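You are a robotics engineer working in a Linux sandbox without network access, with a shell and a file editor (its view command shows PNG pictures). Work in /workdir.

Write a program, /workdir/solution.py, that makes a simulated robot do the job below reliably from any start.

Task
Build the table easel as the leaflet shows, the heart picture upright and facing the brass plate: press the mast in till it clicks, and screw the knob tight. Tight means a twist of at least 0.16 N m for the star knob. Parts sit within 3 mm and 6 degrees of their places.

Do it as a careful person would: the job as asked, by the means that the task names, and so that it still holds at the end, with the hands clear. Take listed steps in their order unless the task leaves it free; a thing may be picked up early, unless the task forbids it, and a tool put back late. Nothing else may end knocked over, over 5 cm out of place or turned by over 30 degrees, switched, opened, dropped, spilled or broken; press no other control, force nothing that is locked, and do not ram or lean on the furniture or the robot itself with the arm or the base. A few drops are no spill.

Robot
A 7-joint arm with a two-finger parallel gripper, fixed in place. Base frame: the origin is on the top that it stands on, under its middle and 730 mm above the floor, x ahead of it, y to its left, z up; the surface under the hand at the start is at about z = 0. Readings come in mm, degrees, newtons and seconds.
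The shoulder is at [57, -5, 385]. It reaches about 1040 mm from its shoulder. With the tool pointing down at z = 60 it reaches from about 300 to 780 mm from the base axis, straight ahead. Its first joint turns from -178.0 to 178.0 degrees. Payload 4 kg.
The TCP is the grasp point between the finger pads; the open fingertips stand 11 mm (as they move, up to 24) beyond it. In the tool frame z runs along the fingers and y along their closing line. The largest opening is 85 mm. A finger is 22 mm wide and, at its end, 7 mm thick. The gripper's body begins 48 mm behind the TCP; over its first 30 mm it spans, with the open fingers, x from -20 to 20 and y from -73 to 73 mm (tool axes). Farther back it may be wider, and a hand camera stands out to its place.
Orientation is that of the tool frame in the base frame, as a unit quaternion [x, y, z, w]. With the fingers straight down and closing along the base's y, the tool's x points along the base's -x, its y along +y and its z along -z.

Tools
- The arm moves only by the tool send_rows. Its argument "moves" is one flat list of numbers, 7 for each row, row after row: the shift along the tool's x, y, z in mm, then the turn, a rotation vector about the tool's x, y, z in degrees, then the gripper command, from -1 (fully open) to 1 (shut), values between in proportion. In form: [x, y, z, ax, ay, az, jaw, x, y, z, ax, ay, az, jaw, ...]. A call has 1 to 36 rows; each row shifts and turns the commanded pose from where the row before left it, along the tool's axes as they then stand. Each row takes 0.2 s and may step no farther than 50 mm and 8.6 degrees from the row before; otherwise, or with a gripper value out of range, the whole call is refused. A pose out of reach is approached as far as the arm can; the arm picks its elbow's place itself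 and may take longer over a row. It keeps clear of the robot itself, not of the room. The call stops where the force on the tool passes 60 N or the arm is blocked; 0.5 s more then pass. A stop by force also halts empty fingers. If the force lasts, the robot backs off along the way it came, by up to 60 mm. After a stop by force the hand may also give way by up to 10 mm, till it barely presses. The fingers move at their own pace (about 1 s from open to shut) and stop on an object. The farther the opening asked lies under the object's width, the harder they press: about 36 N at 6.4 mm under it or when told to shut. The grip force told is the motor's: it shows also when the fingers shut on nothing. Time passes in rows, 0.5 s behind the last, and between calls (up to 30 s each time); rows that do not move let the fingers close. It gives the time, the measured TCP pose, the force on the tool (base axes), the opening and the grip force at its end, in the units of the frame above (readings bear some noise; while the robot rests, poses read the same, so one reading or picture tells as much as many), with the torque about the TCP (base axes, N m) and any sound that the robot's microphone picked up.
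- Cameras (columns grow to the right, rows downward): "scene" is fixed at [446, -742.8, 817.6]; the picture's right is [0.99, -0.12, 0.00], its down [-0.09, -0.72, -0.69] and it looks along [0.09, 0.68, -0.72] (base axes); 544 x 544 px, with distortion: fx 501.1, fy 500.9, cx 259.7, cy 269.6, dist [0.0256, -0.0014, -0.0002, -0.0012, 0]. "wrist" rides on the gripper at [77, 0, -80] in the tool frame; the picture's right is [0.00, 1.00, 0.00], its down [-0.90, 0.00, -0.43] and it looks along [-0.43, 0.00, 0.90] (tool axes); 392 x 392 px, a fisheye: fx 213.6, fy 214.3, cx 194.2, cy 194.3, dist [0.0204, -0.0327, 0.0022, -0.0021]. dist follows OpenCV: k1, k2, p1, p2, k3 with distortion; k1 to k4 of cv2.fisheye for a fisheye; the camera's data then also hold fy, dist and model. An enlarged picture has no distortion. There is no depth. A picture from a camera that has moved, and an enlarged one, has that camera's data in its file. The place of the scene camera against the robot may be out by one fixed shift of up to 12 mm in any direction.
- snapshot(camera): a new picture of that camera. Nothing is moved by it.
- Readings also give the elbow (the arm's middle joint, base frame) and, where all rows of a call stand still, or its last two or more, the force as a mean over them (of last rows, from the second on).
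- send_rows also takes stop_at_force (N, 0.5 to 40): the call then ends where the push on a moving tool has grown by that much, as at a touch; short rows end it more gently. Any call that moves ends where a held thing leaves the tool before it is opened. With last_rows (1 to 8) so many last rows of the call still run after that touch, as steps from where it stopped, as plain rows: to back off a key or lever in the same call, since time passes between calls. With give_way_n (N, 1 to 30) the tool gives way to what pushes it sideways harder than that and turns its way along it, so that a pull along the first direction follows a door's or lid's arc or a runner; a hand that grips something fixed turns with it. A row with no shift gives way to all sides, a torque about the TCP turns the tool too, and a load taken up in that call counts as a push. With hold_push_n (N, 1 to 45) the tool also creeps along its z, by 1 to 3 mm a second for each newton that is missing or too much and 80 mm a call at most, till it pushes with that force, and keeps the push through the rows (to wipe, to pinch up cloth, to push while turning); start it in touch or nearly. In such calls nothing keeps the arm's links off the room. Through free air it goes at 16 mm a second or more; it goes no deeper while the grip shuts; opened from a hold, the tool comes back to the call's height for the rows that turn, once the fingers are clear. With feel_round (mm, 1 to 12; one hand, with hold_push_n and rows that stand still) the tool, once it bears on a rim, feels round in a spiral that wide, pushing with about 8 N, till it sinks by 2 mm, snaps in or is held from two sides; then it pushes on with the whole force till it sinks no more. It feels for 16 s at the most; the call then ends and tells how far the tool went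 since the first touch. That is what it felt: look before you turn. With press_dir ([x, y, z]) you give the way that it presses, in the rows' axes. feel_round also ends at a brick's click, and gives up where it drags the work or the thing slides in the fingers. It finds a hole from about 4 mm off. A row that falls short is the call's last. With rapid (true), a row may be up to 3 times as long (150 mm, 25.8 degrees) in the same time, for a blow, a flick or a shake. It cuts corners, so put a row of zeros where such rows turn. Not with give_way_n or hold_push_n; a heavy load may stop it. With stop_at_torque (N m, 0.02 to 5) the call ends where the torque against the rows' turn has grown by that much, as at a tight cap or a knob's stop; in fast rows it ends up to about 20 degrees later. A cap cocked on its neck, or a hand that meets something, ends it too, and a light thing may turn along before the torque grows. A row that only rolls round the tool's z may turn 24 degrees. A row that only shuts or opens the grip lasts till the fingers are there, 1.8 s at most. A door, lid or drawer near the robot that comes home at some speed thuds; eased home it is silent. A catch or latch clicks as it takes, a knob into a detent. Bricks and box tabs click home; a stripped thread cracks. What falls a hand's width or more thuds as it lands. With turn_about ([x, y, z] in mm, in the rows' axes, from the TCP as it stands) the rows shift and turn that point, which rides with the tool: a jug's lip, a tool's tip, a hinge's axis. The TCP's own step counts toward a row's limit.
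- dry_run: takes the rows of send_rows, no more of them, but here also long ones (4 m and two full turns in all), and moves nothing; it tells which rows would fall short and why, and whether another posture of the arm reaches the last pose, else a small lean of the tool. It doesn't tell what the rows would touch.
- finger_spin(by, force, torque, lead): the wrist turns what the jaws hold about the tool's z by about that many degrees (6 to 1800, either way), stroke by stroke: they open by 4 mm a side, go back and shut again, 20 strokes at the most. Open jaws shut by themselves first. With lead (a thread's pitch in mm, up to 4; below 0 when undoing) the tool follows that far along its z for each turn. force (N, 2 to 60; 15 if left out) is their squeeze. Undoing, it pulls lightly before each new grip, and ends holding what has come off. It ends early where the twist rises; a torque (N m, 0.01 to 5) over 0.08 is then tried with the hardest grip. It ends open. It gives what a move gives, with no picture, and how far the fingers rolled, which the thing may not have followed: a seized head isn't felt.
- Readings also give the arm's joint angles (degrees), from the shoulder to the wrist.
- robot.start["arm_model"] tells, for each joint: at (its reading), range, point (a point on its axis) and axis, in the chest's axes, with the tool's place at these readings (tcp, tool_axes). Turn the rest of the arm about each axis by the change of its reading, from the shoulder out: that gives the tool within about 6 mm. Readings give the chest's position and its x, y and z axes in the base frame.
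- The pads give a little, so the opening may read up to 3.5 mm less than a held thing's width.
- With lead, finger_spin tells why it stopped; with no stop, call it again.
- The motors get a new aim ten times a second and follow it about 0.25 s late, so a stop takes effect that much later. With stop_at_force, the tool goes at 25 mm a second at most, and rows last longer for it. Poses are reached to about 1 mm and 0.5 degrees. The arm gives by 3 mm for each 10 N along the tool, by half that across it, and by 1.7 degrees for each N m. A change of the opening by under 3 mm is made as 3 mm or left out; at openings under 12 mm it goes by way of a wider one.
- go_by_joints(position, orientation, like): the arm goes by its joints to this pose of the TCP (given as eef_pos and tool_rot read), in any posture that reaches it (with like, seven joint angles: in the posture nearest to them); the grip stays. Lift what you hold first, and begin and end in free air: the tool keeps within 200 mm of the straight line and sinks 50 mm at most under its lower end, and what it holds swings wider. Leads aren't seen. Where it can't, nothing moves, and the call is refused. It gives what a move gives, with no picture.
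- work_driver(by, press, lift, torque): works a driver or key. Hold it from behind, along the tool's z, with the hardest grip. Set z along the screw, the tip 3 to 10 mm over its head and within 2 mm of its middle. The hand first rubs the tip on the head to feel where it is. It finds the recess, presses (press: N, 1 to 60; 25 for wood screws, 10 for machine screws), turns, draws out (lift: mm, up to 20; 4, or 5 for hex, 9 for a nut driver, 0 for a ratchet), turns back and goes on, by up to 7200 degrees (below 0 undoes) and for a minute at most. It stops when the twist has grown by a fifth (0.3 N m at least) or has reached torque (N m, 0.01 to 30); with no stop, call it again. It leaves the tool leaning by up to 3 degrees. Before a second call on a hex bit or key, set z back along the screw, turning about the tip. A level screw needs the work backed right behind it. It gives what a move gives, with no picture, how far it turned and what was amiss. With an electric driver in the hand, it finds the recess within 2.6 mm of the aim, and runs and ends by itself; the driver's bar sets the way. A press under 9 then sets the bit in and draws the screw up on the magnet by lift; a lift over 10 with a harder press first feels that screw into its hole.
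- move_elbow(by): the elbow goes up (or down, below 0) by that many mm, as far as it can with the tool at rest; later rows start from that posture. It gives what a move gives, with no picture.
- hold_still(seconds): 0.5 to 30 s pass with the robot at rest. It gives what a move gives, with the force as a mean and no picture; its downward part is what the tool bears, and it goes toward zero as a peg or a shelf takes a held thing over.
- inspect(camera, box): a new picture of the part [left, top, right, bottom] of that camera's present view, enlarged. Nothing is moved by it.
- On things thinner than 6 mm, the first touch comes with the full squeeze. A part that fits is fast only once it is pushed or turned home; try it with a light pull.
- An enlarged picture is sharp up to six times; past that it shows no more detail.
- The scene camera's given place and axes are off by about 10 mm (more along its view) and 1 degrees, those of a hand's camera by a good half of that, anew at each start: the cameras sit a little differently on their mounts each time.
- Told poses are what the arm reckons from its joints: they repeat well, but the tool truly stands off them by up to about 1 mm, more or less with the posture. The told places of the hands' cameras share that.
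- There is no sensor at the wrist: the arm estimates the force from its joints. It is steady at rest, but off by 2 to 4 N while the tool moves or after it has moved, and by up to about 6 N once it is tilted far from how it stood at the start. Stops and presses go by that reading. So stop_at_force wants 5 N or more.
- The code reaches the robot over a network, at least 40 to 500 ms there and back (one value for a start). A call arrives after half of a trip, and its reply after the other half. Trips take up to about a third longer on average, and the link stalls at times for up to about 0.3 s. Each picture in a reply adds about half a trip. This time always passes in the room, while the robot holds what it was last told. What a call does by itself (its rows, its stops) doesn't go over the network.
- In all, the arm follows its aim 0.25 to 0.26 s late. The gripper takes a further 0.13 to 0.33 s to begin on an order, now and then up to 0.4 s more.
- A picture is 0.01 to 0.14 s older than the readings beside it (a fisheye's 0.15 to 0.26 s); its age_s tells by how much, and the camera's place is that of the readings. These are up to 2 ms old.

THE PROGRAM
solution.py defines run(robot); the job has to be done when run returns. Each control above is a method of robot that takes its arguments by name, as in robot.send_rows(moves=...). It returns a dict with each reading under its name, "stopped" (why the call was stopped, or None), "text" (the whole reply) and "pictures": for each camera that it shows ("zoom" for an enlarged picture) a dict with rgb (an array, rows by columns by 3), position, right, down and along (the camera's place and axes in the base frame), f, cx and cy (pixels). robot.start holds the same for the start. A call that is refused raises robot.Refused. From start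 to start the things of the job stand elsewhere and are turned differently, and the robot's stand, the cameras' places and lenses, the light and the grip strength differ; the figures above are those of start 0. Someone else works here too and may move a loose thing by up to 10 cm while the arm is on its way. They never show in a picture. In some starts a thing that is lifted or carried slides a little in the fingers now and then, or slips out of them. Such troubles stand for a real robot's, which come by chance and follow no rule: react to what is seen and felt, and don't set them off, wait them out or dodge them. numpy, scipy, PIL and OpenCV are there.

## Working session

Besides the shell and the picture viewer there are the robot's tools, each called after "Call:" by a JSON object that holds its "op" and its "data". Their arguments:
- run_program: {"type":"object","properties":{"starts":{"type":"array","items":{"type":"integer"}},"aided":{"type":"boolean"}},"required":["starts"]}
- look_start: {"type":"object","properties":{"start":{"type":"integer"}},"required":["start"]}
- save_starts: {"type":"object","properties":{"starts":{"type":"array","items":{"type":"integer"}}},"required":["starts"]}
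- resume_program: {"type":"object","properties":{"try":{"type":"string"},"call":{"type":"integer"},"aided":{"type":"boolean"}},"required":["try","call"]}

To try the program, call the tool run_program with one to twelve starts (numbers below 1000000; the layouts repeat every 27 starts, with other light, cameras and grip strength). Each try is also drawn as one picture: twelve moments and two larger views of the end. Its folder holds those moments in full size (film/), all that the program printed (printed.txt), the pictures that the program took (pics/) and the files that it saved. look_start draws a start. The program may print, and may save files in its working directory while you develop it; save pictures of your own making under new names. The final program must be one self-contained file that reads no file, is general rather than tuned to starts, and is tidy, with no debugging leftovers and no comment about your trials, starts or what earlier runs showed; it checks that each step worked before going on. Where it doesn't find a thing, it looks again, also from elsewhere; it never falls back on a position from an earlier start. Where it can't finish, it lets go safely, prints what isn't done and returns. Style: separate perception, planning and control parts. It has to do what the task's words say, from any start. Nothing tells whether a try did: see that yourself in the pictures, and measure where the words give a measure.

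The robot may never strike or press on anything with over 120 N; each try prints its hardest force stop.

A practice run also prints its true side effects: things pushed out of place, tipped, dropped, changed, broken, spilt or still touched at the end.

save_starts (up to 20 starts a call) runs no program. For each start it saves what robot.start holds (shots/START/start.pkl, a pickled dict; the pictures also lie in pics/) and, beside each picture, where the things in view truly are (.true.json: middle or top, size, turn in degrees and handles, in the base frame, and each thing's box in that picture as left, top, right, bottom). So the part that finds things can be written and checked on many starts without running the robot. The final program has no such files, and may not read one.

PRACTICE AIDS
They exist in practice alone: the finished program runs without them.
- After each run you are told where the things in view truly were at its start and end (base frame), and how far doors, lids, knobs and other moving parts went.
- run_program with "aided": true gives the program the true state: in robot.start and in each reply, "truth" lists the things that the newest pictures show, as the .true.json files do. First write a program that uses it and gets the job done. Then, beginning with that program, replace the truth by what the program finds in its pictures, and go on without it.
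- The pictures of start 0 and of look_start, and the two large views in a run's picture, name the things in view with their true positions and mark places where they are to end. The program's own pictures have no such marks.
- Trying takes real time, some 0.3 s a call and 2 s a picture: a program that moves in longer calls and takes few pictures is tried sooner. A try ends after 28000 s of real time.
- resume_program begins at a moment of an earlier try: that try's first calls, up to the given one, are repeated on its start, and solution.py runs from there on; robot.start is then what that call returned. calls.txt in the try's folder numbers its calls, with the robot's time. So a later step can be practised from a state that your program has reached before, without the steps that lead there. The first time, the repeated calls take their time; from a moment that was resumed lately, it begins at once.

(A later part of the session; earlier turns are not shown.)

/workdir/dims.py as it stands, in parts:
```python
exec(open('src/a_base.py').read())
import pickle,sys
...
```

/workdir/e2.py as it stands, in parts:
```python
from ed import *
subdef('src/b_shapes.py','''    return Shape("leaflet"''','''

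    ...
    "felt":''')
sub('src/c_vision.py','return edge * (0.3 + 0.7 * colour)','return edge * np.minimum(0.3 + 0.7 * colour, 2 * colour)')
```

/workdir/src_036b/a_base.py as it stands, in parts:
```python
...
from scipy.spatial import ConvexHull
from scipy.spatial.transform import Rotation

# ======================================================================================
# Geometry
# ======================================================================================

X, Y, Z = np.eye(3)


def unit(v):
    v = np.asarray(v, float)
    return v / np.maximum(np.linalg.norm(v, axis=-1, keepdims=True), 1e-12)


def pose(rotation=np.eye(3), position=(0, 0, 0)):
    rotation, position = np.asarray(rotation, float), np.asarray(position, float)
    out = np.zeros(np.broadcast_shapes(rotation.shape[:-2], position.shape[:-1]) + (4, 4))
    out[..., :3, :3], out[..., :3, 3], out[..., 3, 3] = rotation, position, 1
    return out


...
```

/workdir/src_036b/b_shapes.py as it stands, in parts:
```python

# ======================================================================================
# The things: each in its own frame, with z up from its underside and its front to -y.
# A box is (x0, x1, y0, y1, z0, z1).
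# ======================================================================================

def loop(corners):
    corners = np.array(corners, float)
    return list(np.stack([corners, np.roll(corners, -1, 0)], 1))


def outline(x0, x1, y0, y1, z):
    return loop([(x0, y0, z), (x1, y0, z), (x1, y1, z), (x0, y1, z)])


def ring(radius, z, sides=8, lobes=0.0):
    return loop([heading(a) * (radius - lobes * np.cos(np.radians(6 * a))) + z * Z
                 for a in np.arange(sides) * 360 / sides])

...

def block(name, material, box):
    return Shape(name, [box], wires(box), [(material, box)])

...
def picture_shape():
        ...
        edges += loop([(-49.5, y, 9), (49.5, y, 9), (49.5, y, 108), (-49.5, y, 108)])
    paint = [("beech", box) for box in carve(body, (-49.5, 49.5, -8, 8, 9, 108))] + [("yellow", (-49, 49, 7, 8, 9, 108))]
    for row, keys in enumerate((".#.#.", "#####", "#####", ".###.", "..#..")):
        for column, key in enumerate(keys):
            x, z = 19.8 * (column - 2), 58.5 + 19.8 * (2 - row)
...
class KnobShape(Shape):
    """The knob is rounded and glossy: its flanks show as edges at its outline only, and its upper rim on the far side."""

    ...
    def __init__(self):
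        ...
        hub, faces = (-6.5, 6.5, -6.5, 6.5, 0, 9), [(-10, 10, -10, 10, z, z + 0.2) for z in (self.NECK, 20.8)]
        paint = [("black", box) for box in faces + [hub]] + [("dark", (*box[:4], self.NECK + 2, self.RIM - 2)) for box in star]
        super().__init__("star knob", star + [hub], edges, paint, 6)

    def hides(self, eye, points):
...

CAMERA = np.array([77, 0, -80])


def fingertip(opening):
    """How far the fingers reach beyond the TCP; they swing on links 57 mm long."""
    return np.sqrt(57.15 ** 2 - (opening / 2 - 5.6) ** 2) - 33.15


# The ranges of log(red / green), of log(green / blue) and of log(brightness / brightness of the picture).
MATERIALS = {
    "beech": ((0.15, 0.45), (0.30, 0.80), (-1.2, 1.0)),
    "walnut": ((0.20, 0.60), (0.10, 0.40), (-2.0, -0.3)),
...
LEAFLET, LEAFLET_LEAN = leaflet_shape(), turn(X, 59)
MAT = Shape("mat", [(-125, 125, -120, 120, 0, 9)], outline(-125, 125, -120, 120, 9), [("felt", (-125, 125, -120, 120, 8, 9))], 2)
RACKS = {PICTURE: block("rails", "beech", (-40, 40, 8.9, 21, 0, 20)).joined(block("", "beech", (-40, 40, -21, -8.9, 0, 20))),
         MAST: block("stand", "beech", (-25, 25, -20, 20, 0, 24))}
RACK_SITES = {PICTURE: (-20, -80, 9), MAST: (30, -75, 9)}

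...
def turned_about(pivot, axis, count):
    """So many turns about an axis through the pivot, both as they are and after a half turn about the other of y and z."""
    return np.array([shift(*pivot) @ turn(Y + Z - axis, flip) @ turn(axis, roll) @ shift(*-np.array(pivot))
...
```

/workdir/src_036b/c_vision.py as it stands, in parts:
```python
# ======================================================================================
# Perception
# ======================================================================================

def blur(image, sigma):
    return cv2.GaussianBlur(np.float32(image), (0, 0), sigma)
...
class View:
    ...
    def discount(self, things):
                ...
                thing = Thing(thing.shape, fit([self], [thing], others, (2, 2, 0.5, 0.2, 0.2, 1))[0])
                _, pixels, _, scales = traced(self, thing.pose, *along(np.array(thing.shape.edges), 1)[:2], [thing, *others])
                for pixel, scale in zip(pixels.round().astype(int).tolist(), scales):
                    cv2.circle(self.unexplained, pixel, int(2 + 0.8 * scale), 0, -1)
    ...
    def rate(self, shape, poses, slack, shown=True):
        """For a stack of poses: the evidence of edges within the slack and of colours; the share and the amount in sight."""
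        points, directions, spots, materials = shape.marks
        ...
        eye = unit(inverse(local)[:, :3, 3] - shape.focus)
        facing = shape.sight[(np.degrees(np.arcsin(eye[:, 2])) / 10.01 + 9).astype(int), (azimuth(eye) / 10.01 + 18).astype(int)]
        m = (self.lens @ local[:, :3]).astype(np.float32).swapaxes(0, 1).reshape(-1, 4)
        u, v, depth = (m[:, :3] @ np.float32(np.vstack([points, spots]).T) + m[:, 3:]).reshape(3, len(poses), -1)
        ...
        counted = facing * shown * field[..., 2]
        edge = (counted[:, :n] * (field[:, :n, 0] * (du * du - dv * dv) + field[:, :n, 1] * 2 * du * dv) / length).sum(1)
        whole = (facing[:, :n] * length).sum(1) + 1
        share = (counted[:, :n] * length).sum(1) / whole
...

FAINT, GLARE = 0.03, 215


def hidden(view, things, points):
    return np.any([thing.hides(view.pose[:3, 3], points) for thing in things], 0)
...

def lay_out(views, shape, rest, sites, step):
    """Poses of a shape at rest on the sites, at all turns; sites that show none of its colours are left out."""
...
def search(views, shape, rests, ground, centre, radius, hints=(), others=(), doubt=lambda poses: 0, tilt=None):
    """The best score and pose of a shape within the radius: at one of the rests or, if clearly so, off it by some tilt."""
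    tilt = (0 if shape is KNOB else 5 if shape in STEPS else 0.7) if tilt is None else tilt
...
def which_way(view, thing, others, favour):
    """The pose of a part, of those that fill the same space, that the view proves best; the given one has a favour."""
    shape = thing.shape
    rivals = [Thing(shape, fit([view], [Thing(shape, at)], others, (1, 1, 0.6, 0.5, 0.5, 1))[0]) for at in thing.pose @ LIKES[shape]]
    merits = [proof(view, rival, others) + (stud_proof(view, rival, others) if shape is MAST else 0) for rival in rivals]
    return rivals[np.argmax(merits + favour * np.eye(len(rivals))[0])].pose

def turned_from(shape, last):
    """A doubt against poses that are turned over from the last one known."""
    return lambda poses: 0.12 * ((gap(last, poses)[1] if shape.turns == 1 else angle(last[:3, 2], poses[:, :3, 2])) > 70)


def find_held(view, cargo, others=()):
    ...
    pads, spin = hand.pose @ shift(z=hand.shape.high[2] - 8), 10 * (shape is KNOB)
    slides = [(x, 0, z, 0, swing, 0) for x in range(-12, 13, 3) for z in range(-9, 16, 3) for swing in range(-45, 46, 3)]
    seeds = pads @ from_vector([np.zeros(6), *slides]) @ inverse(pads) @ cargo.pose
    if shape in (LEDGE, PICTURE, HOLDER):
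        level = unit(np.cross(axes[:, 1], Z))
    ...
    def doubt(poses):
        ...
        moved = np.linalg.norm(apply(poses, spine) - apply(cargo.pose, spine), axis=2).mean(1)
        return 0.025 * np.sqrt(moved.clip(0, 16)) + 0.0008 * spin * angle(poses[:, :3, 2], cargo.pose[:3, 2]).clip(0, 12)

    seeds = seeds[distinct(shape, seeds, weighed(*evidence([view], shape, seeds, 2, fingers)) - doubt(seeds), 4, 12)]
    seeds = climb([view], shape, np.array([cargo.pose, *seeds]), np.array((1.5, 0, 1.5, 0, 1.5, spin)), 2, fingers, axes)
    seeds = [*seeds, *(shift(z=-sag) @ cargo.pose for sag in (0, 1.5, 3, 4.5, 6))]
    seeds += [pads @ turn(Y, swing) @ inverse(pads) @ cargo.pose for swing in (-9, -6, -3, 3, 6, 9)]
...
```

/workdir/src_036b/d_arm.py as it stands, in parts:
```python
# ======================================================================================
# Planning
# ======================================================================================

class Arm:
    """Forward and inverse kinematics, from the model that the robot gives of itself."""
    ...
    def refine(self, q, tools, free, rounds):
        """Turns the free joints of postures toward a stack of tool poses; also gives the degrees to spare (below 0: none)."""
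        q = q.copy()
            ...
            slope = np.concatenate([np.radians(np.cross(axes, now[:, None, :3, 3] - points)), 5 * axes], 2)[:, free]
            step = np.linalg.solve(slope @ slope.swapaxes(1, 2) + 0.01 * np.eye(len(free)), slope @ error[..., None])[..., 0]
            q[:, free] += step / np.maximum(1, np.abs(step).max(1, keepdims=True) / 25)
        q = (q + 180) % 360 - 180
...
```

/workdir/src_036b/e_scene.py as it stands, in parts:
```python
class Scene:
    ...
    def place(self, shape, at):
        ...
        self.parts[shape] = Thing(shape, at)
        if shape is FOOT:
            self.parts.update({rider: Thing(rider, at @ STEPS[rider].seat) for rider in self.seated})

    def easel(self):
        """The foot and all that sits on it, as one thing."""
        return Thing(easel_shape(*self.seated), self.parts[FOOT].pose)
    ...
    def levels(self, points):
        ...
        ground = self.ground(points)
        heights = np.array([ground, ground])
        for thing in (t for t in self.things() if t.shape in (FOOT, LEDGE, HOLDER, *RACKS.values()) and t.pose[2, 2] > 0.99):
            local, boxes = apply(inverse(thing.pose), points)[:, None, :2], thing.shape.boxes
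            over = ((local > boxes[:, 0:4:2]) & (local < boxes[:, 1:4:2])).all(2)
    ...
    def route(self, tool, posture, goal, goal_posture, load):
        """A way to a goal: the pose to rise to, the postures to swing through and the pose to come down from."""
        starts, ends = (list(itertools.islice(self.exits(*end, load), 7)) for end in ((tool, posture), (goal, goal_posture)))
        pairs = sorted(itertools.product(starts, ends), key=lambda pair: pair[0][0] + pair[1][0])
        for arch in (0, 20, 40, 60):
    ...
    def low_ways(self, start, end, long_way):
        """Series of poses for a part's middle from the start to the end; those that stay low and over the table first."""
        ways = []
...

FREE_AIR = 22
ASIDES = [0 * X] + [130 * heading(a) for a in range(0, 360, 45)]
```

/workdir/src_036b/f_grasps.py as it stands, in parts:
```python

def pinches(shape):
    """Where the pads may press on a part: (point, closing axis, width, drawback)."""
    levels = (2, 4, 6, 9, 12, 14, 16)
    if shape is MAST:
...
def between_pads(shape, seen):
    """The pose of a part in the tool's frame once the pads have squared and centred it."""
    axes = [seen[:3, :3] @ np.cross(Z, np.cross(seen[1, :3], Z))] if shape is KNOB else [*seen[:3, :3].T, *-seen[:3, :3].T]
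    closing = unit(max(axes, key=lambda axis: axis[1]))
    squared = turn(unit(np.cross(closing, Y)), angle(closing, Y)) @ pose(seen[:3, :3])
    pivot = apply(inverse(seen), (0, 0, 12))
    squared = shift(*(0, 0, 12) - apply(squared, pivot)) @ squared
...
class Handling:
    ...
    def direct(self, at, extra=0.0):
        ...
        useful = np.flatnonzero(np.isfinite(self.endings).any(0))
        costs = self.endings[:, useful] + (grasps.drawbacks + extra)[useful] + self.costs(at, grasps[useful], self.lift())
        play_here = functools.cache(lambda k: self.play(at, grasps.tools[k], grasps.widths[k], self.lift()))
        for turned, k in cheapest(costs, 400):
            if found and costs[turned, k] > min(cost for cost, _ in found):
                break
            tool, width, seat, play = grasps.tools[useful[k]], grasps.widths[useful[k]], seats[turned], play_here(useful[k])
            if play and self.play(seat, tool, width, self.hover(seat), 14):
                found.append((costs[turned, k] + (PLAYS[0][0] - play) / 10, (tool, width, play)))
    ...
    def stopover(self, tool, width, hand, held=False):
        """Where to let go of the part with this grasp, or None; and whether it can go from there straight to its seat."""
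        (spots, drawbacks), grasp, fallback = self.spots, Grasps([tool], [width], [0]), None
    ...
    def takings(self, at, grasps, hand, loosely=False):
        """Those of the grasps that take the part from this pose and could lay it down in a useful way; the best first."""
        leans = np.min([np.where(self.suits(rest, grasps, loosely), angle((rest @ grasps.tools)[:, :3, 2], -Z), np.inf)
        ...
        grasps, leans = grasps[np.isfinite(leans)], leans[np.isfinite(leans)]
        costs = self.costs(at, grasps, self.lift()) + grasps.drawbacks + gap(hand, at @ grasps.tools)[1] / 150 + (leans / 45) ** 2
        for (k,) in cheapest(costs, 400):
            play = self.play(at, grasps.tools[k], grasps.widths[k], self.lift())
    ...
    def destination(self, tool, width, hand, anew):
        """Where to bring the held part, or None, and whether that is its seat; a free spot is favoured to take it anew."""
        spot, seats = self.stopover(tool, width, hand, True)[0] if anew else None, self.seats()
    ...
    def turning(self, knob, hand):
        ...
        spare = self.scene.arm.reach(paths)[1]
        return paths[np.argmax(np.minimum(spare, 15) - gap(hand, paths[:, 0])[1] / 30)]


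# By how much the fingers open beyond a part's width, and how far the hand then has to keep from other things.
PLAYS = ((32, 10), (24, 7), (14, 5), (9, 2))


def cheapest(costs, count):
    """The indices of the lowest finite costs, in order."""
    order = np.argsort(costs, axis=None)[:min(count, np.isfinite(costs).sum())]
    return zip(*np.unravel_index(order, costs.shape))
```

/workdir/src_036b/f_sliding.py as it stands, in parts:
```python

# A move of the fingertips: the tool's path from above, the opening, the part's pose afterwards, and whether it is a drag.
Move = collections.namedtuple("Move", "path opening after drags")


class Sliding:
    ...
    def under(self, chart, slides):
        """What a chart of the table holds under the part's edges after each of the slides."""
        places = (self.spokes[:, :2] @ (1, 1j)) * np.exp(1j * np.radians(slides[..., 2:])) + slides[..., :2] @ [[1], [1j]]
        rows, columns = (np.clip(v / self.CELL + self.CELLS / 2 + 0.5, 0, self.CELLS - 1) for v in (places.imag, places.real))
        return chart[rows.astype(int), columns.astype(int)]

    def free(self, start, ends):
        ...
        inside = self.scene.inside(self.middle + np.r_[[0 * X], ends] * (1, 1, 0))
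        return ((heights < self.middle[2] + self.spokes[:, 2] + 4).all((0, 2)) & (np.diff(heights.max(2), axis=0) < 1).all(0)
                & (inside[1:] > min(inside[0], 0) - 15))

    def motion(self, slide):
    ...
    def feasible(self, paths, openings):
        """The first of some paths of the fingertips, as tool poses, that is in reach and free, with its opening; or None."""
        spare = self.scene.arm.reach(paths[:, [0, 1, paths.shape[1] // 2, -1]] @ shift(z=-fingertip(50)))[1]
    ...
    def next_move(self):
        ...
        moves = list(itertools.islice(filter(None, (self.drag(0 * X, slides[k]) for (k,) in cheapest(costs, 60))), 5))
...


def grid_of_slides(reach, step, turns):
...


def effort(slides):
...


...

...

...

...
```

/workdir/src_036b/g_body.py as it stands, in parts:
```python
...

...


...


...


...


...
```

```bash
cd /workdir && cat > tidy1.py <<'EOF'
from ed import sub
S='src/b_shapes.py'
sub(S,'''    paint = [("beech", box) for box in carve(body, (-49.5, 49.5, -8, 8, 9, 108))] + [("yellow", (-49, 49, 7, 8, 9, 108))]
''','''    paint = [("beech", box) for box in carve(body, (-49.5, 49.5, -8, 8, 9, 108))]
    paint += [("yellow", (-49, 49, 7, 8, 9, 108))]
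''')
sub(S,'''"""The knob is rounded and glossy: its flanks show as edges at its outline only, and its upper rim on the far side."""''',
'''"""The knob is rounded and glossy: its flanks show only at its outline, its upper rim only on the far side."""''')
sub(S,'''        paint = [("black", box) for box in faces + [hub]] + [("dark", (*box[:4], self.NECK + 2, self.RIM - 2)) for box in star]
''','''        paint = [("black", box) for box in faces + [hub]]
        paint += [("dark", (*box[:4], self.NECK + 2, self.RIM - 2)) for box in star]
''')
sub(S,'''outline(-125, 125, -120, 120, 9), [("felt", (-125, 125, -120, 120, 8, 9))], 2)''','''outline(-125, 125, -120, 120, 9),
            [("felt", (-125, 125, -120, 120, 8, 9))], 2)''')
sub(S,'''RACKS = {PICTURE: block("rails", "beech", (-40, 40, 8.9, 21, 0, 20)).joined(block("", "beech", (-40, 40, -21, -8.9, 0, 20))),
         MAST: block("stand", "beech", (-25, 25, -20, 20, 0, 24))}
RACK_SITES''','''
# What the picture and the mast stand in at first, and where that is on its mat.
RACKS = {PICTURE: wooden("rails", (-40, 40, 8.9, 21, 0, 20), (-40, 40, -21, -8.9, 0, 20)),
         MAST: wooden("stand", (-25, 25, -20, 20, 0, 24))}
RACK_SITES''')
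sub(S,'''def block(name, material, box):
    return Shape(name, [box], wires(box), [(material, box)])''','''def wooden(name, *boxes):
    return Shape(name, boxes, [edge for box in boxes for edge in wires(box)], [("beech", box) for box in boxes])''')
sub(S,'''"""So many turns about an axis through the pivot, both as they are and after a half turn about the other of y and z."""''',
'''"""So many turns about y or z through the pivot, both as they are and after a half turn about the other axis."""''')
sub(S,'''CAMERA = np.array([77, 0, -80])


def fingertip(opening):
    """How far the fingers reach beyond the TCP; they swing on links 57 mm long."""
    return np.sqrt(57.15 ** 2 - (opening / 2 - 5.6) ** 2) - 33.15

''','''def fingertip(opening):
    """How far the fingers reach beyond the TCP; they swing on links 57 mm long."""
    return np.sqrt(57.15 ** 2 - (opening / 2 - 5.6) ** 2) - 33.15


# The wrist camera's place in the tool's frame.
CAMERA = np.array([77, 0, -80])
''')

S='src/c_vision.py'
sub(S,'''# Perception
# ======================================================================================

def blur''','''# Perception: finding shapes in pictures
# ======================================================================================

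# The relative contrast of a faint edge, and the grey level of a glare.
FAINT, GLARE = 0.03, 215


def blur''')
sub(S,'''FAINT, GLARE = 0.03, 215


def hidden''','''def hidden''')
sub(S,'''                _, pixels, _, scales = traced(self, thing.pose, *along(np.array(thing.shape.edges), 1)[:2], [thing, *others])
''','''                points, directions, _ = along(np.array(thing.shape.edges), 1)
                _, pixels, _, scales = traced(self, thing.pose, points, directions, [thing, *others])
''')
sub(S,'''"""For a stack of poses: the evidence of edges within the slack and of colours; the share and the amount in sight."""''',
'''"""For a stack of poses: the evidence of edges within the slack, that of colours, and how much is in sight."""''')
sub(S,'''        facing = shape.sight[(np.degrees(np.arcsin(eye[:, 2])) / 10.01 + 9).astype(int), (azimuth(eye) / 10.01 + 18).astype(int)]
''','''        elevation = np.degrees(np.arcsin(eye[:, 2]))
        facing = shape.sight[(elevation / 10.01 + 9).astype(int), (azimuth(eye) / 10.01 + 18).astype(int)]
''')
sub(S,'''        edge = (counted[:, :n] * (field[:, :n, 0] * (du * du - dv * dv) + field[:, :n, 1] * 2 * du * dv) / length).sum(1)
''','''        aligned = field[:, :n, 0] * (du * du - dv * dv) + field[:, :n, 1] * 2 * du * dv
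        edge = (counted[:, :n] * aligned / length).sum(1)
''')
sub(S,'''"""The best score and pose of a shape within the radius: at one of the rests or, if clearly so, off it by some tilt."""''',
'''"""The best score and pose of a shape within the radius: at one of the rests or, if clearly so, tilted off it."""''')
sub(S,'''    shape = thing.shape
    rivals = [Thing(shape, fit([view], [Thing(shape, at)], others, (1, 1, 0.6, 0.5, 0.5, 1))[0]) for at in thing.pose @ LIKES[shape]]
    merits = [proof(view, rival, others) + (stud_proof(view, rival, others) if shape is MAST else 0) for rival in rivals]
''','''    shape, spread = thing.shape, (1, 1, 0.6, 0.5, 0.5, 1)
    rivals = [Thing(shape, fit([view], [Thing(shape, at)], others, spread)[0]) for at in thing.pose @ LIKES[shape]]
    merits = np.array([proof(view, rival, others) for rival in rivals])
    if shape is MAST:
        merits += [stud_proof(view, rival, others) for rival in rivals]
''')
sub(S,'''    return lambda poses: 0.12 * ((gap(last, poses)[1] if shape.turns == 1 else angle(last[:3, 2], poses[:, :3, 2])) > 70)
''','''    if shape.turns == 1:
        return lambda poses: 0.12 * (gap(last, poses)[1] > 70)
    return lambda poses: 0.12 * (angle(last[:3, 2], poses[:, :3, 2]) > 70)
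''')
sub(S,'''    slides = [(x, 0, z, 0, swing, 0) for x in range(-12, 13, 3) for z in range(-9, 16, 3) for swing in range(-45, 46, 3)]
''','''    slides = [(x, 0, z, 0, swing, 0)
              for x in range(-12, 13, 3) for z in range(-9, 16, 3) for swing in range(-45, 46, 3)]
''')
sub(S,'''        return 0.025 * np.sqrt(moved.clip(0, 16)) + 0.0008 * spin * angle(poses[:, :3, 2], cargo.pose[:3, 2]).clip(0, 12)
''','''        tilted = angle(poses[:, :3, 2], cargo.pose[:3, 2])
        return 0.025 * np.sqrt(moved.clip(0, 16)) + 0.0008 * spin * tilted.clip(0, 12)
''')
sub(S,'''    seeds = climb([view], shape, np.array([cargo.pose, *seeds]), np.array((1.5, 0, 1.5, 0, 1.5, spin)), 2, fingers, axes)
''','''    seeds = np.array([cargo.pose, *seeds])
    seeds = climb([view], shape, seeds, np.array((1.5, 0, 1.5, 0, 1.5, spin)), 2, fingers, axes)
''')

S='src/d_arm.py'
sub(S,'''# Planning
# ======================================================================================

class''','''# Planning: the arm's reach and its ways between the things
# ======================================================================================

# How far the arm keeps from everything on its way, and the detours that a carried part may take round its goal.
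FREE_AIR = 22
ASIDES = [0 * X] + [130 * heading(a) for a in range(0, 360, 45)]


class''')
sub(S,'''"""Turns the free joints of postures toward a stack of tool poses; also gives the degrees to spare (below 0: none)."""''',
'''"""Turns the free joints of postures toward a stack of tool poses; also gives the degrees to spare."""''')
sub(S,'''            step = np.linalg.solve(slope @ slope.swapaxes(1, 2) + 0.01 * np.eye(len(free)), slope @ error[..., None])[..., 0]
''','''            damped = slope @ slope.swapaxes(1, 2) + 0.01 * np.eye(len(free))
            step = np.linalg.solve(damped, slope @ error[..., None])[..., 0]
''')

S='src/e_scene.py'
sub(S,'''

FREE_AIR = 22
ASIDES = [0 * X] + [130 * heading(a) for a in range(0, 360, 45)]
''','')
sub(S,'''        heights = np.array([ground, ground])
        for thing in (t for t in self.things() if t.shape in (FOOT, LEDGE, HOLDER, *RACKS.values()) and t.pose[2, 2] > 0.99):
''','''        heights, bearers = np.array([ground, ground]), (FOOT, LEDGE, HOLDER, *RACKS.values())
        for thing in (thing for thing in self.things() if thing.shape in bearers and thing.pose[2, 2] > 0.99):
''')
sub(S,'''        starts, ends = (list(itertools.islice(self.exits(*end, load), 7)) for end in ((tool, posture), (goal, goal_posture)))
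''','''        starts = itertools.islice(self.exits(tool, posture, load), 7)
        ends = itertools.islice(self.exits(goal, goal_posture, load), 7)
''')
sub(S,'''"""Series of poses for a part's middle from the start to the end; those that stay low and over the table first."""''',
'''"""Series of poses for a part's middle from the start to the end; those low over the table first."""''')

S='src/f_grasps.py'
sub(S,'''

def pinches(shape):''','''

# ======================================================================================
# Planning: grasps
# ======================================================================================

# By how much the fingers open beyond a part's width, and how far the hand then has to keep from other things.
PLAYS = ((32, 10), (24, 7), (14, 5), (9, 2))


def cheapest(costs, count):
    """The indices of the lowest finite costs, in order."""
    order = np.argsort(costs, axis=None)[:min(count, np.isfinite(costs).sum())]
    return zip(*np.unravel_index(order, costs.shape))


def pinches(shape):''')
sub(S,'''        return paths[np.argmax(np.minimum(spare, 15) - gap(hand, paths[:, 0])[1] / 30)]


# By how much the fingers open beyond a part's width, and how far the hand then has to keep from other things.
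PLAYS = ((32, 10), (24, 7), (14, 5), (9, 2))


def cheapest(costs, count):
    """The indices of the lowest finite costs, in order."""
    order = np.argsort(costs, axis=None)[:min(count, np.isfinite(costs).sum())]
    return zip(*np.unravel_index(order, costs.shape))
''','''        return paths[np.argmax(np.minimum(spare, 15) - gap(hand, paths[:, 0])[1] / 30)]
''')
sub(S,'''    axes = [seen[:3, :3] @ np.cross(Z, np.cross(seen[1, :3], Z))] if shape is KNOB else [*seen[:3, :3].T, *-seen[:3, :3].T]
    closing = unit(max(axes, key=lambda axis: axis[1]))
    squared = turn(unit(np.cross(closing, Y)), angle(closing, Y)) @ pose(seen[:3, :3])
''','''    turned = seen[:3, :3]
    axes = [turned @ np.cross(Z, np.cross(turned[1], Z))] if shape is KNOB else [*turned.T, *-turned.T]
    closing = unit(max(axes, key=lambda axis: axis[1]))
    squared = turn(unit(np.cross(closing, Y)), angle(closing, Y)) @ pose(turned)
''')
sub(S,'''        costs = self.endings[:, useful] + (grasps.drawbacks + extra)[useful] + self.costs(at, grasps[useful], self.lift())
''','''        costs = self.endings[:, useful] + (grasps.drawbacks + extra)[useful]
        costs += self.costs(at, grasps[useful], self.lift())
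''')
sub(S,'''            tool, width, seat, play = grasps.tools[useful[k]], grasps.widths[useful[k]], seats[turned], play_here(useful[k])
''','''            tool, width, play = grasps.tools[useful[k]], grasps.widths[useful[k]], play_here(useful[k])
            seat = seats[turned]
''')
sub(S,'''"""Where to let go of the part with this grasp, or None; and whether it can go from there straight to its seat."""''',
'''"""Where to let go of the part with this grasp, or None; and whether it can go on from there to its seat."""''')
sub(S,'''"""Those of the grasps that take the part from this pose and could lay it down in a useful way; the best first."""''',
'''"""The grasps that take the part from this pose and could lay it down in a useful way; the best first."""''')
sub(S,'''        costs = self.costs(at, grasps, self.lift()) + grasps.drawbacks + gap(hand, at @ grasps.tools)[1] / 150 + (leans / 45) ** 2
''','''        swings = gap(hand, at @ grasps.tools)[1]
        costs = self.costs(at, grasps, self.lift()) + grasps.drawbacks + swings / 150 + (leans / 45) ** 2
''')
sub(S,'''"""Where to bring the held part, or None, and whether that is its seat; a free spot is favoured to take it anew."""''',
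'''"""Where to bring the held part, or None, and whether that is its seat; to take it anew, a free spot."""''')

S='src/f_sliding.py'
sub(S,'''# A move of the fingertips: the tool's path from above, the opening, the part's pose afterwards, and whether it is a drag.
Move = collections.namedtuple("Move", "path opening after drags")
''','''# ======================================================================================
# Planning: freeing a fallen part with the fingertips
# ======================================================================================

# A move of the fingertips: the tool's path from above, the opening, the part's pose afterwards, and whether it drags.
Move = collections.namedtuple("Move", "path opening after drags")


def grid_of_slides(reach, step, turns):
    ticks = np.arange(-reach, reach + 1, step, float)
    return np.array(list(itertools.product(ticks, ticks, turns)))


def effort(slides):
    return np.linalg.norm(slides[..., :2], axis=-1) + 0.8 * np.abs(slides[..., 2])
''')
sub(S,'''next(iter(moves), None))


def grid_of_slides(reach, step, turns):
    ticks = np.arange(-reach, reach + 1, step, float)
    return np.array(list(itertools.product(ticks, ticks, turns)))


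def effort(slides):
    return np.linalg.norm(slides[..., :2], axis=-1) + 0.8 * np.abs(slides[..., 2])
''','''next(iter(moves), None))
''')
sub(S,'''        places = (self.spokes[:, :2] @ (1, 1j)) * np.exp(1j * np.radians(slides[..., 2:])) + slides[..., :2] @ [[1], [1j]]
        rows, columns = (np.clip(v / self.CELL + self.CELLS / 2 + 0.5, 0, self.CELLS - 1) for v in (places.imag, places.real))
''','''        turned = (self.spokes[:, :2] @ (1, 1j)) * np.exp(1j * np.radians(slides[..., 2:]))
        cells = (turned + slides[..., :2] @ [[1], [1j]]) / self.CELL
        rows, columns = (np.clip(v + self.CELLS / 2 + 0.5, 0, self.CELLS - 1) for v in (cells.imag, cells.real))
''')
sub(S,'''        return ((heights < self.middle[2] + self.spokes[:, 2] + 4).all((0, 2)) & (np.diff(heights.max(2), axis=0) < 1).all(0)
                & (inside[1:] > min(inside[0], 0) - 15))
''','''        clear = (heights < self.middle[2] + self.spokes[:, 2] + 4).all((0, 2))
        never_up = (np.diff(heights.max(2), axis=0) < 1).all(0)
        return clear & never_up & (inside[1:] > min(inside[0], 0) - 15)
''')
sub(S,'''"""The first of some paths of the fingertips, as tool poses, that is in reach and free, with its opening; or None."""''',
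'''"""The first path of the fingertips that is in reach and free, as tool poses, with its opening; or None."""''')
sub(S,'''"""Plans how to stand up the picture, which is too wide for the fingers when it lies: it is tipped up against the foot."""''',
'''"""Plans how to stand up the picture, too wide for the fingers when it lies, by tipping it against the foot."""''')
sub(S,'''        behind_it = [stop - (self.SIDE + d) * way + side * across for d in (0, length + self.GAP + 24) for side in (-45, 45)]
        tilts = np.radians(np.linspace(0, 90, 25))
        ahead = np.interp(tilts, (0, 0.8, 1.6), (2, self.SQUEEZE, -1)) - self.THICK / 2 * np.sin(tilts) - self.SIDE * np.cos(tilts)
        up = (self.SIDE - 2.5) * np.sin(tilts) + self.THICK / 2 * np.cos(tilts)
        arc = stop + np.outer(ahead, way) + np.outer(np.maximum(up, self.scene.ground(np.array(behind_it)).max() + 3 - stop[2]), Z)
''','''        run_up = np.array([stop - (self.SIDE + d) * way + side * across
                           for d in (0, length + self.GAP + 24) for side in (-45, 45)])
        tilts = np.radians(np.linspace(0, 90, 25))
        squeeze = np.interp(tilts, (0, 0.8, 1.6), (2, self.SQUEEZE, -1))
        ahead = squeeze - self.THICK / 2 * np.sin(tilts) - self.SIDE * np.cos(tilts)
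        up = (self.SIDE - 2.5) * np.sin(tilts) + self.THICK / 2 * np.cos(tilts)
        up = np.maximum(up, self.scene.ground(run_up).max() + 3 - stop[2])
        arc = stop + np.outer(ahead, way) + np.outer(up, Z)
''')
sub(S,'''        after = shift(*arc[-1] - (self.SIDE / 2 - 2.5) * Z) @ turn(across, 90) @ pose(flat[:3, :3]) @ shift(*-PICTURE.middle)
''','''        middle = arc[-1] - (self.SIDE / 2 - 2.5) * Z
        after = shift(*middle) @ turn(across, 90) @ pose(flat[:3, :3]) @ shift(*-PICTURE.middle)
''')
sub(S,'''        usable = np.flatnonzero((self.under(self.relief, berths).max(1) < self.scene.table + 12) & (effort(berths) >= 20))
        costs = np.array([np.where(self.free(stop, berths[usable]), effort(berths[usable] - stop), np.inf) for stop in stops])
''','''        vacant = self.under(self.relief, berths).max(1) < self.scene.table + 12
        usable = np.flatnonzero(vacant & (effort(berths) >= 20))
        costs = np.array([np.where(self.free(stop, berths[usable]), effort(berths[usable] - stop), np.inf)
                          for stop in stops])
''')

S='src/g_body.py'
sub(S,'''# Control
# ======================================================================================

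class Setback(Exception):
    """A step didn't work out."""


class Lost(Setback):
    """A part isn't where it was."""


class Impasse(Setback):
    """Another try is unlikely to do better."""


class Refusal(Setback):
    """The robot declined a call."""


class Body''','''# Control: the arm and the gripper
# ======================================================================================

class Body''')
sub('src/a_base.py','''from scipy.spatial.transform import Rotation

''','''from scipy.spatial.transform import Rotation


class Setback(Exception):
    """A step didn't work out."""


class Lost(Setback):
    """A part isn't where it was."""


class Impasse(Setback):
    """Another try is unlikely to do better."""


class Refusal(Setback):
    """The robot declined a call."""


''')
sub(S,'''        steps = [between(a, b, np.linspace(0, 1, int(max(gap(a, b) / np.array([6, 3]))) + 2)[1:]) for a, b in zip(path, path[1:])]
''','''        steps = [between(a, b, np.linspace(0, 1, int(max(gap(a, b) / np.array([6, 3]))) + 2)[1:])
                 for a, b in zip(path, path[1:])]
''')

S='src/h_eyes.py'
sub(S,'''

class Eyes:''','''

# ======================================================================================
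# Perception: where to look, and what that tells of the scene
# ======================================================================================

class Eyes:''')
sub(S,'''    TILES = ((-0.8, 0.1, -0.68, 0.22), (-0.1, 0.8, -0.68, 0.22), (-0.95, 0.13, -1.45, -0.37), (-0.13, 0.95, -1.45, -0.37))
''','''    TILES = ((-0.8, 0.1, -0.68, 0.22), (-0.1, 0.8, -0.68, 0.22),
             (-0.95, 0.13, -1.45, -0.37), (-0.13, 0.95, -1.45, -0.37))
''')
sub(S,'''        pixels = cv2.fisheye.distortPoints(np.dstack([x, y]).reshape(1, -1, 2), lens, np.array(camera["dist"][:4], float))
''','''        distortion = np.array(camera["dist"][:4], float)
        pixels = cv2.fisheye.distortPoints(np.dstack([x, y]).reshape(1, -1, 2), lens, distortion)
''')
sub(S,'''            tool = frame(-Z - 0.27 * out, -out, body.arm.shoulder * (1, 1, 0) + 450 * out + 600 * Z) @ inverse(self.mount)
''','''            eye = body.arm.shoulder * (1, 1, 0) + 450 * out + 600 * Z
            tool = frame(-Z - 0.27 * out, -out, eye) @ inverse(self.mount)
''')
sub(S,'''            every = np.concatenate([np.broadcast_to(turns[-3:], (len(tools), len(turns[-3:]), 3, 3)), tools[:, None, :3, :3]], 1)
''','''            recent = np.broadcast_to(turns[-3:], (len(tools), len(turns[-3:]), 3, 3))
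            every = np.concatenate([recent, tools[:, None, :3, :3]], 1)
''')
sub(S,'''"""Looks closely at a loose part from where the hand is, and notes its pose; gives the view, or None if it's gone.''',
'''"""Looks closely at a loose part from where the hand is and notes its pose; gives the view, or None.''')
sub(S,'''            merit, at = search(views, form, RESTS[FOOT], *where) if shape is FOOT else search_fallen(views, form, *where)
''','''            if shape is FOOT:
                merit, at = search(views, form, RESTS[FOOT], *where)
            else:
                merit, at = search_fallen(views, form, *where)
''')
sub(S,'''        merit, at = find_held(view, Thing(shape, body.tool @ between_pads(shape, body.held.pose)), self.scene.parts.values())
''','''        believed = Thing(shape, body.tool @ between_pads(shape, body.held.pose))
        merit, at = find_held(view, believed, self.scene.parts.values())
''')
sub(S,'''            hints = picture.pose @ LIKES[PICTURE]
            merit, at = search([view], PICTURE, [nearest_rest(picture)], scene.ground, picture.middle, 30, hints, others)
''','''            rest, hints = nearest_rest(picture), picture.pose @ LIKES[PICTURE]
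            merit, at = search([view], PICTURE, [rest], scene.ground, picture.middle, 30, hints, others)
''')
sub(S,'''            best = np.argmax([view.rate(PICTURE, turned[None], 1)[1, 0] + 0.02 * (k == 0) for k, turned in enumerate(turns)])
''','''            colours = [view.rate(PICTURE, turned[None], 1)[1, 0] for turned in turns]
            best = np.argmax(colours + 0.02 * np.eye(len(turns))[0])
''')
sub(S,'''            easel = scene.easel()
            others, points = scene.things(FOOT, *scene.seated) + self.body.cargo, apply(easel.pose, easel.shape.marks[0])
''','''            easel, others = scene.easel(), scene.things(FOOT, *scene.seated) + self.body.cargo
            points = apply(easel.pose, easel.shape.marks[0])
''')
sub(S,'''            rival, elsewhere = search([view], easel.shape, SIDES[:1], scene.ground, easel.middle, 50, (), others, tilt=0)
''','''            rival, elsewhere = search([view], easel.shape, SIDES[:1], scene.ground, easel.middle, 50,
                                      others=others, tilt=0)
''')
sub(S,'''            scene.parts[shape] = Thing(shape, fit([view], [scene.parts[shape]], scene.things(shape) + self.body.cargo, spread)[0])
''','''            scene.place(shape, fit([view], [scene.parts[shape]], scene.things(shape) + self.body.cargo, spread)[0])
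''')
sub(S,'''        seeds = scene.parts[shape].pose[None] if shape is PICTURE else due.pose @ turn(Z, np.arange(0, 60, 10) * (shape is KNOB))
''','''        rolls = np.arange(0, 60, 10) * (shape is KNOB)
        seeds = scene.parts[shape].pose[None] if shape is PICTURE else due.pose @ turn(Z, rolls)
''')

S='src/i_job.py'
sub(S,'''

class Builder:''','''

# ======================================================================================
# Control: the job
# ======================================================================================

class Builder:''')
sub(S,'''        spins = (body.call("finger_spin", by=900, force=15, torque=self.TORQUE, lead=self.LEAD) for _ in range(self.SPINS))
''','''        spins = (body.call("finger_spin", by=900, force=15, torque=self.TORQUE, lead=self.LEAD)
                 for _ in range(self.SPINS))
''')
# lies_flat belongs with the things
sub('src/f_sliding.py','''

def lies_flat(picture):
    return abs(picture.pose[2, 1]) > 0.7
''','')
sub('src/c_vision.py','''def lay_out(views''','''def lies_flat(picture):
    return abs(picture.pose[2, 1]) > 0.7


def lay_out(views''')
EOF
python3 tidy1.py && cat > build.py <<'EOF'
import sys
order='a_base b_shapes c_vision h_eyes d_arm e_scene f_grasps f_sliding g_body i_job'.split()
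s=''.join(open(f'/workdir/src/{f}.py').read() for f in order)
for f in sys.argv[1:]: s+='\n\n'+open(f).read()
open('/workdir/solution.py','w').write(s); compile(s,'s','exec'); print(len(s.splitlines()),'lines')
EOF
python3 build.py && awk 'length>120 {print FILENAME":"FNR":"length":"$0}' solution.py; grep -n "block(" -r src dev_*.py t4*.py t36.py | head; grep -n -B3 -A3 "^# ====" solution.py | grep -v "^--" | head -120
```

```text
2346 lines
31-    """The robot declined a call."""
32-
33-
34:# ======================================================================================
35-# Geometry
36:# ======================================================================================
37-
38-X, Y, Z = np.eye(3)
39-
136-    return pose((turn(Z, yaw * parts) @ straight)[:, :3, :3], straight[:, :3, 3])
137-
138-
139:# ======================================================================================
140-# The things: each in its own frame, with z up from its underside and its front to -y.
141-# A box is (x0, x1, y0, y1, z0, z1).
142:# ======================================================================================
143-
144-def loop(corners):
145-    corners = np.array(corners, float)
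462-                                    (POST[0] - 40, POST[0] + 40, POST[1] - 40, POST[1] + 40, 0, 1100)]), np.eye(4))
463-
464-
465:# ======================================================================================
466-# Perception: finding shapes in pictures
467:# ======================================================================================
468-
469-# The relative contrast of a faint edge, and the grey level of a glare.
470-FAINT, GLARE = 0.03, 215
890-    return told @ from_vector(best.x[:6]), foot.pose @ from_vector(best.x[6:]), np.abs(best.fun).max()
891-
892-
893:# ======================================================================================
894-# Perception: where to look, and what that tells of the scene
895:# ======================================================================================
896-
897-class Eyes:
898-    """Takes the wrist camera to things and tells where they are."""
1244-        return np.linalg.norm(scene.parts[shape].middle - due.middle) < 2.8 and swing < 5
1245-
1246-
1247:# ======================================================================================
1248-# Planning: the arm's reach and its ways between the things
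1249:# ======================================================================================
1250-
1251-# How far the arm keeps from everything on its way, and the detours that a carried part may take round its goal.
1252-FREE_AIR = 22
1490-        return None
1491-
1492-
1493:# ======================================================================================
1494-# Planning: grasps
1495:# ======================================================================================
1496-
1497-# By how much the fingers open beyond a part's width, and how far the hand then has to keep from other things.
1498-PLAYS = ((32, 10), (24, 7), (14, 5), (9, 2))
1741-        return paths[np.argmax(np.minimum(spare, 15) - gap(hand, paths[:, 0])[1] / 30)]
1742-
1743-
1744:# ======================================================================================
1745-# Planning: freeing a fallen part with the fingertips
1746:# ======================================================================================
1747-
1748-# A move of the fingertips: the tool's path from above, the opening, the part's pose afterwards, and whether it drags.
1749-Move = collections.namedtuple("Move", "path opening after drags")
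1901-        return super().next_move()
1902-
1903-
1904:# ======================================================================================
1905-# Control: the arm and the gripper
1906:# ======================================================================================
1907-
1908-class Body:
1909-    """Moves the arm and the gripper."""
2036-            raise Impasse("the arm fell short of its aim")
2037-
2038-
2039:# ======================================================================================
2040-# Control: the job
2041:# ======================================================================================
2042-
2043-class Builder:
2044-    """Does the steps of the leaflet."""
```

```bash
cd /workdir && cat > unused.py <<'EOF'
import ast,re,collections
src=open('solution.py').read(); t=ast.parse(src)
names=collections.Counter(re.findall(r'[A-Za-z_]\w*',src))
for n in ast.walk(t):
    if isinstance(n,(ast.FunctionDef,ast.ClassDef)) and names[n.name]<2: print('unused def',n.name,n.lineno)
    if isinstance(n,(ast.Import,ast.ImportFrom)):
        for a in n.names:
            nm=(a.asname or a.name).split('.')[0]
            if names[nm]<2: print('unused import',nm)
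    if isinstance(n,ast.Attribute) and isinstance(n.ctx,ast.Store) and names[n.attr]<2: print('unused attr',n.attr,n.lineno)
for f in ast.walk(t):
    if isinstance(f,ast.FunctionDef):
        st={x.id for x in ast.walk(f) if isinstance(x,ast.Name) and isinstance(x.ctx,ast.Store)}|{a.arg for a in f.args.args}
        ld={x.id for x in ast.walk(f) if isinstance(x,ast.Name) and isinstance(x.ctx,ast.Load)}
        for u in st-ld-{'_','self'}: print('unused local',u,f.name,f.lineno)
for n in t.body:
    if isinstance(n,ast.Assign):
        for x in ast.walk(n):
            if isinstance(x,ast.Name) and isinstance(x.ctx,ast.Store) and names[x.id]<2: print('unused global',x.id)
for c in t.body:
    if isinstance(c,ast.ClassDef):
        for n in c.body:
            if isinstance(n,ast.Assign):
                for x in ast.walk(n):
                    if isinstance(x,ast.Name) and isinstance(x.ctx,ast.Store) and names[x.id]<2: print('unused const',x.id)
# undefined globals
import builtins,symtable
g={s.get_name() for s in symtable.symtable(src,'s','exec').get_symbols() if s.is_assigned() or s.is_imported() or s.is_namespace()}
def walk(tab):
    for s in tab.get_symbols():
        if s.is_global() and s.get_name() not in g and not hasattr(builtins,s.get_name()): print('undefined',s.get_name(),tab.get_name())
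    for c in tab.get_children(): walk(c)
walk(symtable.symtable(src,'s','exec'))
EOF
python3 unused.py; cat dev_log.py; cat t41.py | head -60
```

```text
unused def __getitem__ 1544
# ---- development wrapper ----
import pickle,time,os,traceback,builtins
np.set_printoptions(precision=1,suppress=True,linewidth=200)
_L=open('log.txt','w'); _S={'truth':{},'views':[],'t':0}
SCREW=globals().get('SCREW',True)
NM={'foot':'easel foot','mast':'easel mast','ledge':'easel ledge','picture':'heart picture','top holder':'top holder','star knob':'star knob'}
def L(*a): builtins.print(f"{_S['t']:5.0f}",*a,file=_L,flush=True)
def print(*a):
    L('PRINT',*a)
    if 'is in place' not in str(a[0]): builtins.print(f"{_S['t']:.0f}s",*a)
def err(shape,at):
    t=_S['truth'].get(NM.get(shape.name))
    if t is None or at is None: return ''
    return f"err {apply(at,shape.middle)-t['centre']} yaw {(azimuth(at[:3,0])-t['yaw']+180/shape.turns)%(360/shape.turns)-180/shape.turns:.1f} tilt {angle(at[:3,2],Z):.1f}/{t['tilt']}"
_search=search
def search(views,shape,*a,**k):
    t0=time.process_time(); m,at=_search(views,shape,*a,**k)
    if k.get('tilt')==0: return m,at
    if shape is LEAFLET: L('leaflet',[t['centre']+[t['yaw']] for n,t in _S['truth'].items() if 'leaf' in n],azimuth(at[:3,0]))
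    L(f"  search {shape.name} n={len(views)}{'L' if len(a[0])>9 else ''} v{len(_S['views'])-1} {m:.2f}",None if at is None else apply(at,shape.middle),err(shape,at),f"{time.process_time()-t0:.0f}s"); _S['views'][-1][2].append((shape.name,at)); return m,at
_me=true_mount
def true_mount(*a):
    r=_me(*a); L('  mount',to_vector(inverse(a[0])@r[0]),'misfit',round(r[2],1),err(FOOT,r[1])); return r
def wrap(cls,name,after):
    f=getattr(cls,name)
    def g(s,*a,**k):
        pre=(s.body.held.pose if getattr(getattr(s,'body',None),'held',None) else None); r=f(s,*a,**k); after(s,a,r,pre); return r
    setattr(cls,name,g)
def _w(s,a,r,pre): _S['views'].append(({'rgb':r.rgb.astype('u1'),'f':r.lens[0,0],'cx':r.lens[0,2],'cy':r.lens[1,2]},(s.mount,s.body.tool,s.body.opening,[(t.shape.name,t.pose) for t in s.scene.things()],[(t.shape.name,t.pose) for t in s.body.cargo],([h.name for h in s.scene.seated],dict(_S['truth']))),[])); _S['v']=r
wrap(Eyes,'window',_w)
def _h(s,a,r,pre):
    c=s.body.cargo[0]; P=pose(position=apply(pre,c.shape.middle)); _S['views'][-1][2].append((c.shape.name,c.pose))
    L(f"  in hand v{len(_S['views'])-1}",to_vector(inverse(P)@s.body.held.pose@inverse(pre)@P),f"{score([_S['v']],c.shape,c.pose[None],.3)[0]:.2f}",err(c.shape,c.pose))
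wrap(Eyes,'look_in_hand',_h)
def _e(s,a,r,pre):
    F=s.scene.parts[FOOT].pose; _S['views'][-1][2][:]=[(h.name,s.scene.parts[h].pose) for h in [FOOT]+s.scene.seated]
    L(f"  easel v{len(_S['views'])-1} {score([_S['v']],s.scene.easel().shape,F[None],.5,s.body.cargo)[0]:.2f}",err(FOOT,F),*[f"{h.name} {to_vector(inverse(F@STEPS[h].seat)@s.scene.parts[h].pose)}" for h in s.scene.seated])
wrap(Eyes,'look_at_easel',_e)
wrap(Eyes,'look_past_cargo',lambda s,a,r,p:L('  PEEP',r))
def _s(s,a,r,pre):
    p=s.scene.parts[a[0]].pose; _S['views'][-1][2].append((a[0].name,p))
    L(f"  sits v{len(_S['views'])-1}",r,to_vector(inverse(s.scene.parts[FOOT].pose@a[1])@p),f"{score([_S['v']],a[0],p[None],.3,s.scene.things(a[0]))[0]:.2f}",err(a[0],p))
wrap(Eyes,'sits',_s)
wrap(Handling,'grasp',lambda s,a,r,p:L('GRASP none') if r is None else L('GRASP',s.shape.name,apply(r[0],Z*(fingertip(r[1])-8)),f"lean {angle((a[0]@r[0])[:3,2],-Z):.0f} w{r[1]} +{r[2]}"))
for _c in (Righting,Sliding): wrap(_c,'next_move',lambda s,a,r,p:L('MOVE none') if r is None else L('MOVE','drag' if r.drags else 'tip',s.middle,apply(r.after,s.shape.middle),f"turn {gap(s.part.pose,r.after)[1]:.0f} lean {angle(r.path[0,:3,2],-Z):.0f} w{r.opening}"))
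wrap(Body,'wipe',lambda s,a,r,p:L('    wiped off',(s.tool-a[0][-1])[:3,3],s.force,s.reading['stopped'] or ''))
def _f(s,a,r,pre):
    p=s.scene.parts[PICTURE].pose; L('  face',p[:3,2],p[:3,1],err(PICTURE,p),_S['truth'].get('easel foot',{}).get('centre'),_S['truth'].get('picture board',{}).get('centre'))
wrap(Eyes,'look_at_face',_f)
_lw=Scene.low_way
def low_way(s,tool,posture,path,load,middle):
    t0=time.process_time(); w=_lw(s,tool,posture,path,load,middle)
    if w is not None: _S['q']=s.arm.track(posture,w[None])[0][0,-1]
    L('    low none' if w is None else f"    low {len(w)} z {np.median(apply(w,middle)[:,2]):.0f} q {_S['q'].round()}",f"{time.process_time()-t0:.0f}s"); return w
Scene.low_way=low_way
_tv=Body.travel
def travel(s,path):
    _S['q']=None; _tv(s,path)
    if _S['q'] is not None: L('    arrived dq',(s.posture-_S['q']).round())
Body.travel=travel
_ww=which_way
def which_way(v,t,o,f):
    r=_ww(v,t,o,f); L('  way',np.array([proof(v,Thing(t.shape,a),o) for a in t.pose@LIKES[t.shape]]).round(),'FLIP' if gap(r,t.pose)[1]>45 else ''); return r
wrap(Handling,'destination',lambda s,a,r,p:L('DEST',None if r[0] is None else r[0][:3,3],r[1]))
_line=Body.line
def line(s,goal,speed=200,**k):
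    d=gap(s.tool,goal)[0]
    try: return _line(s,goal,speed,**k)
    finally:
      if 0<k.get('stop_at_force',0)<12 or s.reading['stopped'] or s.reading.get('heard') or gap(s.tool,goal)[0]>1.8 or np.abs(s.force).max()>5 or speed==10: L(f"    line {d:.0f}",float(k.get('stop_at_force',0)) or '','off',(s.tool-goal)[:3,3],f"{gap(s.tool,goal)[1]:.1f} F",s.force,'STOP' if 'as much as' in (s.reading['stopped'] or '') else s.reading['stopped'] or '',s.reading.get('heard') or '')
Body.line=line
_follow=Body.follow
def follow(s,path,**k):
    r=_follow(s,path,**k)
    if len(path)==24 or len(path)==36 and gap(path[0],path[-1])[0]<9: L("    helix off",(s.tool-path[-1])[:3,3],'F',s.force,s.reading['stopped'] or '',s.reading.get('heard') or '')
    return r
Body.follow=follow
_build=Builder.build
def build(s):
    try: _build(s)
    except Setback: raise
    except Exception: L(traceback.format_exc()); builtins.print(traceback.format_exc()[-500:]); raise
Builder.build=build
if not SCREW:
    Builder.TIGHT_HEIGHT=201.3; _call=Body.call
    def _c(s,control,**a):
        if control!='finger_spin': return _call(s,control,**a)
        return {'stopped':'torque asked'}
    Body.call=_c
_run=run
def run(robot):
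    class R:
        Refused=robot.Refused; start=robot.start
        def __getattr__(s,k):
            def f(**a):
                try: r=getattr(robot,k)(**a)
                except robot.Refused as e: L('    REFUSED',k,e); raise
                _S['t']=r.get('clock',_S['t'])
                if _S['t']>globals().get('CAP',1400): raise KeyboardInterrupt('cap')
                for t in r.get('truth',[]): _S['truth'][t['name']]=t
                if k=='go_by_joints': L('    swing',np.array(r['eef_pos']).round(),np.array(r['joint angles']).round(),'dq',np.abs(np.array(r['joint angles'])-a['like']).max().round(),r['stopped'] or '',r.get('heard') or '')
                elif k=='finger_spin': L('    spin',r['eef_pos'],r['stopped'],'|',' '.join(l for l in r['text'].splitlines() if 'roll' in l)[:250])
                elif k=='send_rows' and not any(a['moves'][:6]) and (a['moves'][6]==1 or r.get('heard')): L('    grip',r['gripper_width'],r['grasp_force'],r['contact_force'],r.get('heard') or '')
                return r
            return f
    pickle.dump(dict(robot.start),open('start.pkl','wb'))
    try: _run(R())
    except KeyboardInterrupt: builtins.print('CAP')
    except Exception: L(traceback.format_exc()); builtins.print(traceback.format_exc()[-500:])
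    pickle.dump(_S['views'],open('views.pkl','wb'))
# offline survey: boards first, then the loose parts
from sv import *
import glob,time,types
runs=sys.argv[3:] or [d[5:] for d in sorted(glob.glob('runs/03[345]_start*')+glob.glob('runs/02[146]_start*'))][int(sys.argv[1])::int(sys.argv[2])]
_search=search
for run in runs:
    try: V=load(run); V[20]
    except Exception: continue
    k=next((k for k,v in enumerate(V) if v[1][4]),None)
    if k is None: continue
    sc,*_=getscene(run,k); me=V[k][1][0]; truth=V[7][1][5][1]
    sc.parts={FOOT:sc.parts[FOOT]}; sc.fixed=[t for t in sc.fixed if t.shape in (LEAFLET,WALL,PEDESTAL.shape)]; sc.seated=[]
    e=Eyes.__new__(Eyes); e.scene=sc; e.mount=me; e.survey=[getview(V,j)[0] for j in range(8)]; e.widen_survey=lambda:False
    M=[]
    def search(*a,**k):
        m,at=_search(*a,**k); M.append(m); return m,at
    import lib; lib.search=search
    e.find_boards()
    for s in (LEDGE,HOLDER,KNOB): e.note(s,e.scan(s,SIDES[:1],sc.ground))
    s=' '.join(f'{m:.2f}' for m in M)+' |'
    for n,sh in NAMES.items():
        if n in truth and sh is not FOOT: s+=f" {np.linalg.norm(sc.parts[sh].middle-truth[n]['centre']):.0f}" if sh in sc.parts else ' -'
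    s+=' |'
    for n in truth:
        if 'board' in n:
            t=min((t for t in sc.fixed if t.shape is MAT),key=lambda t:np.linalg.norm(t.middle-truth[n]['centre'])); s+=f" {np.linalg.norm((t.middle-truth[n]['centre'])[:2]):.0f}/{(azimuth(t.pose[:3,0])-truth[n]['yaw']+180)%360-180:.0f}"
    print(run,s,flush=True)
```

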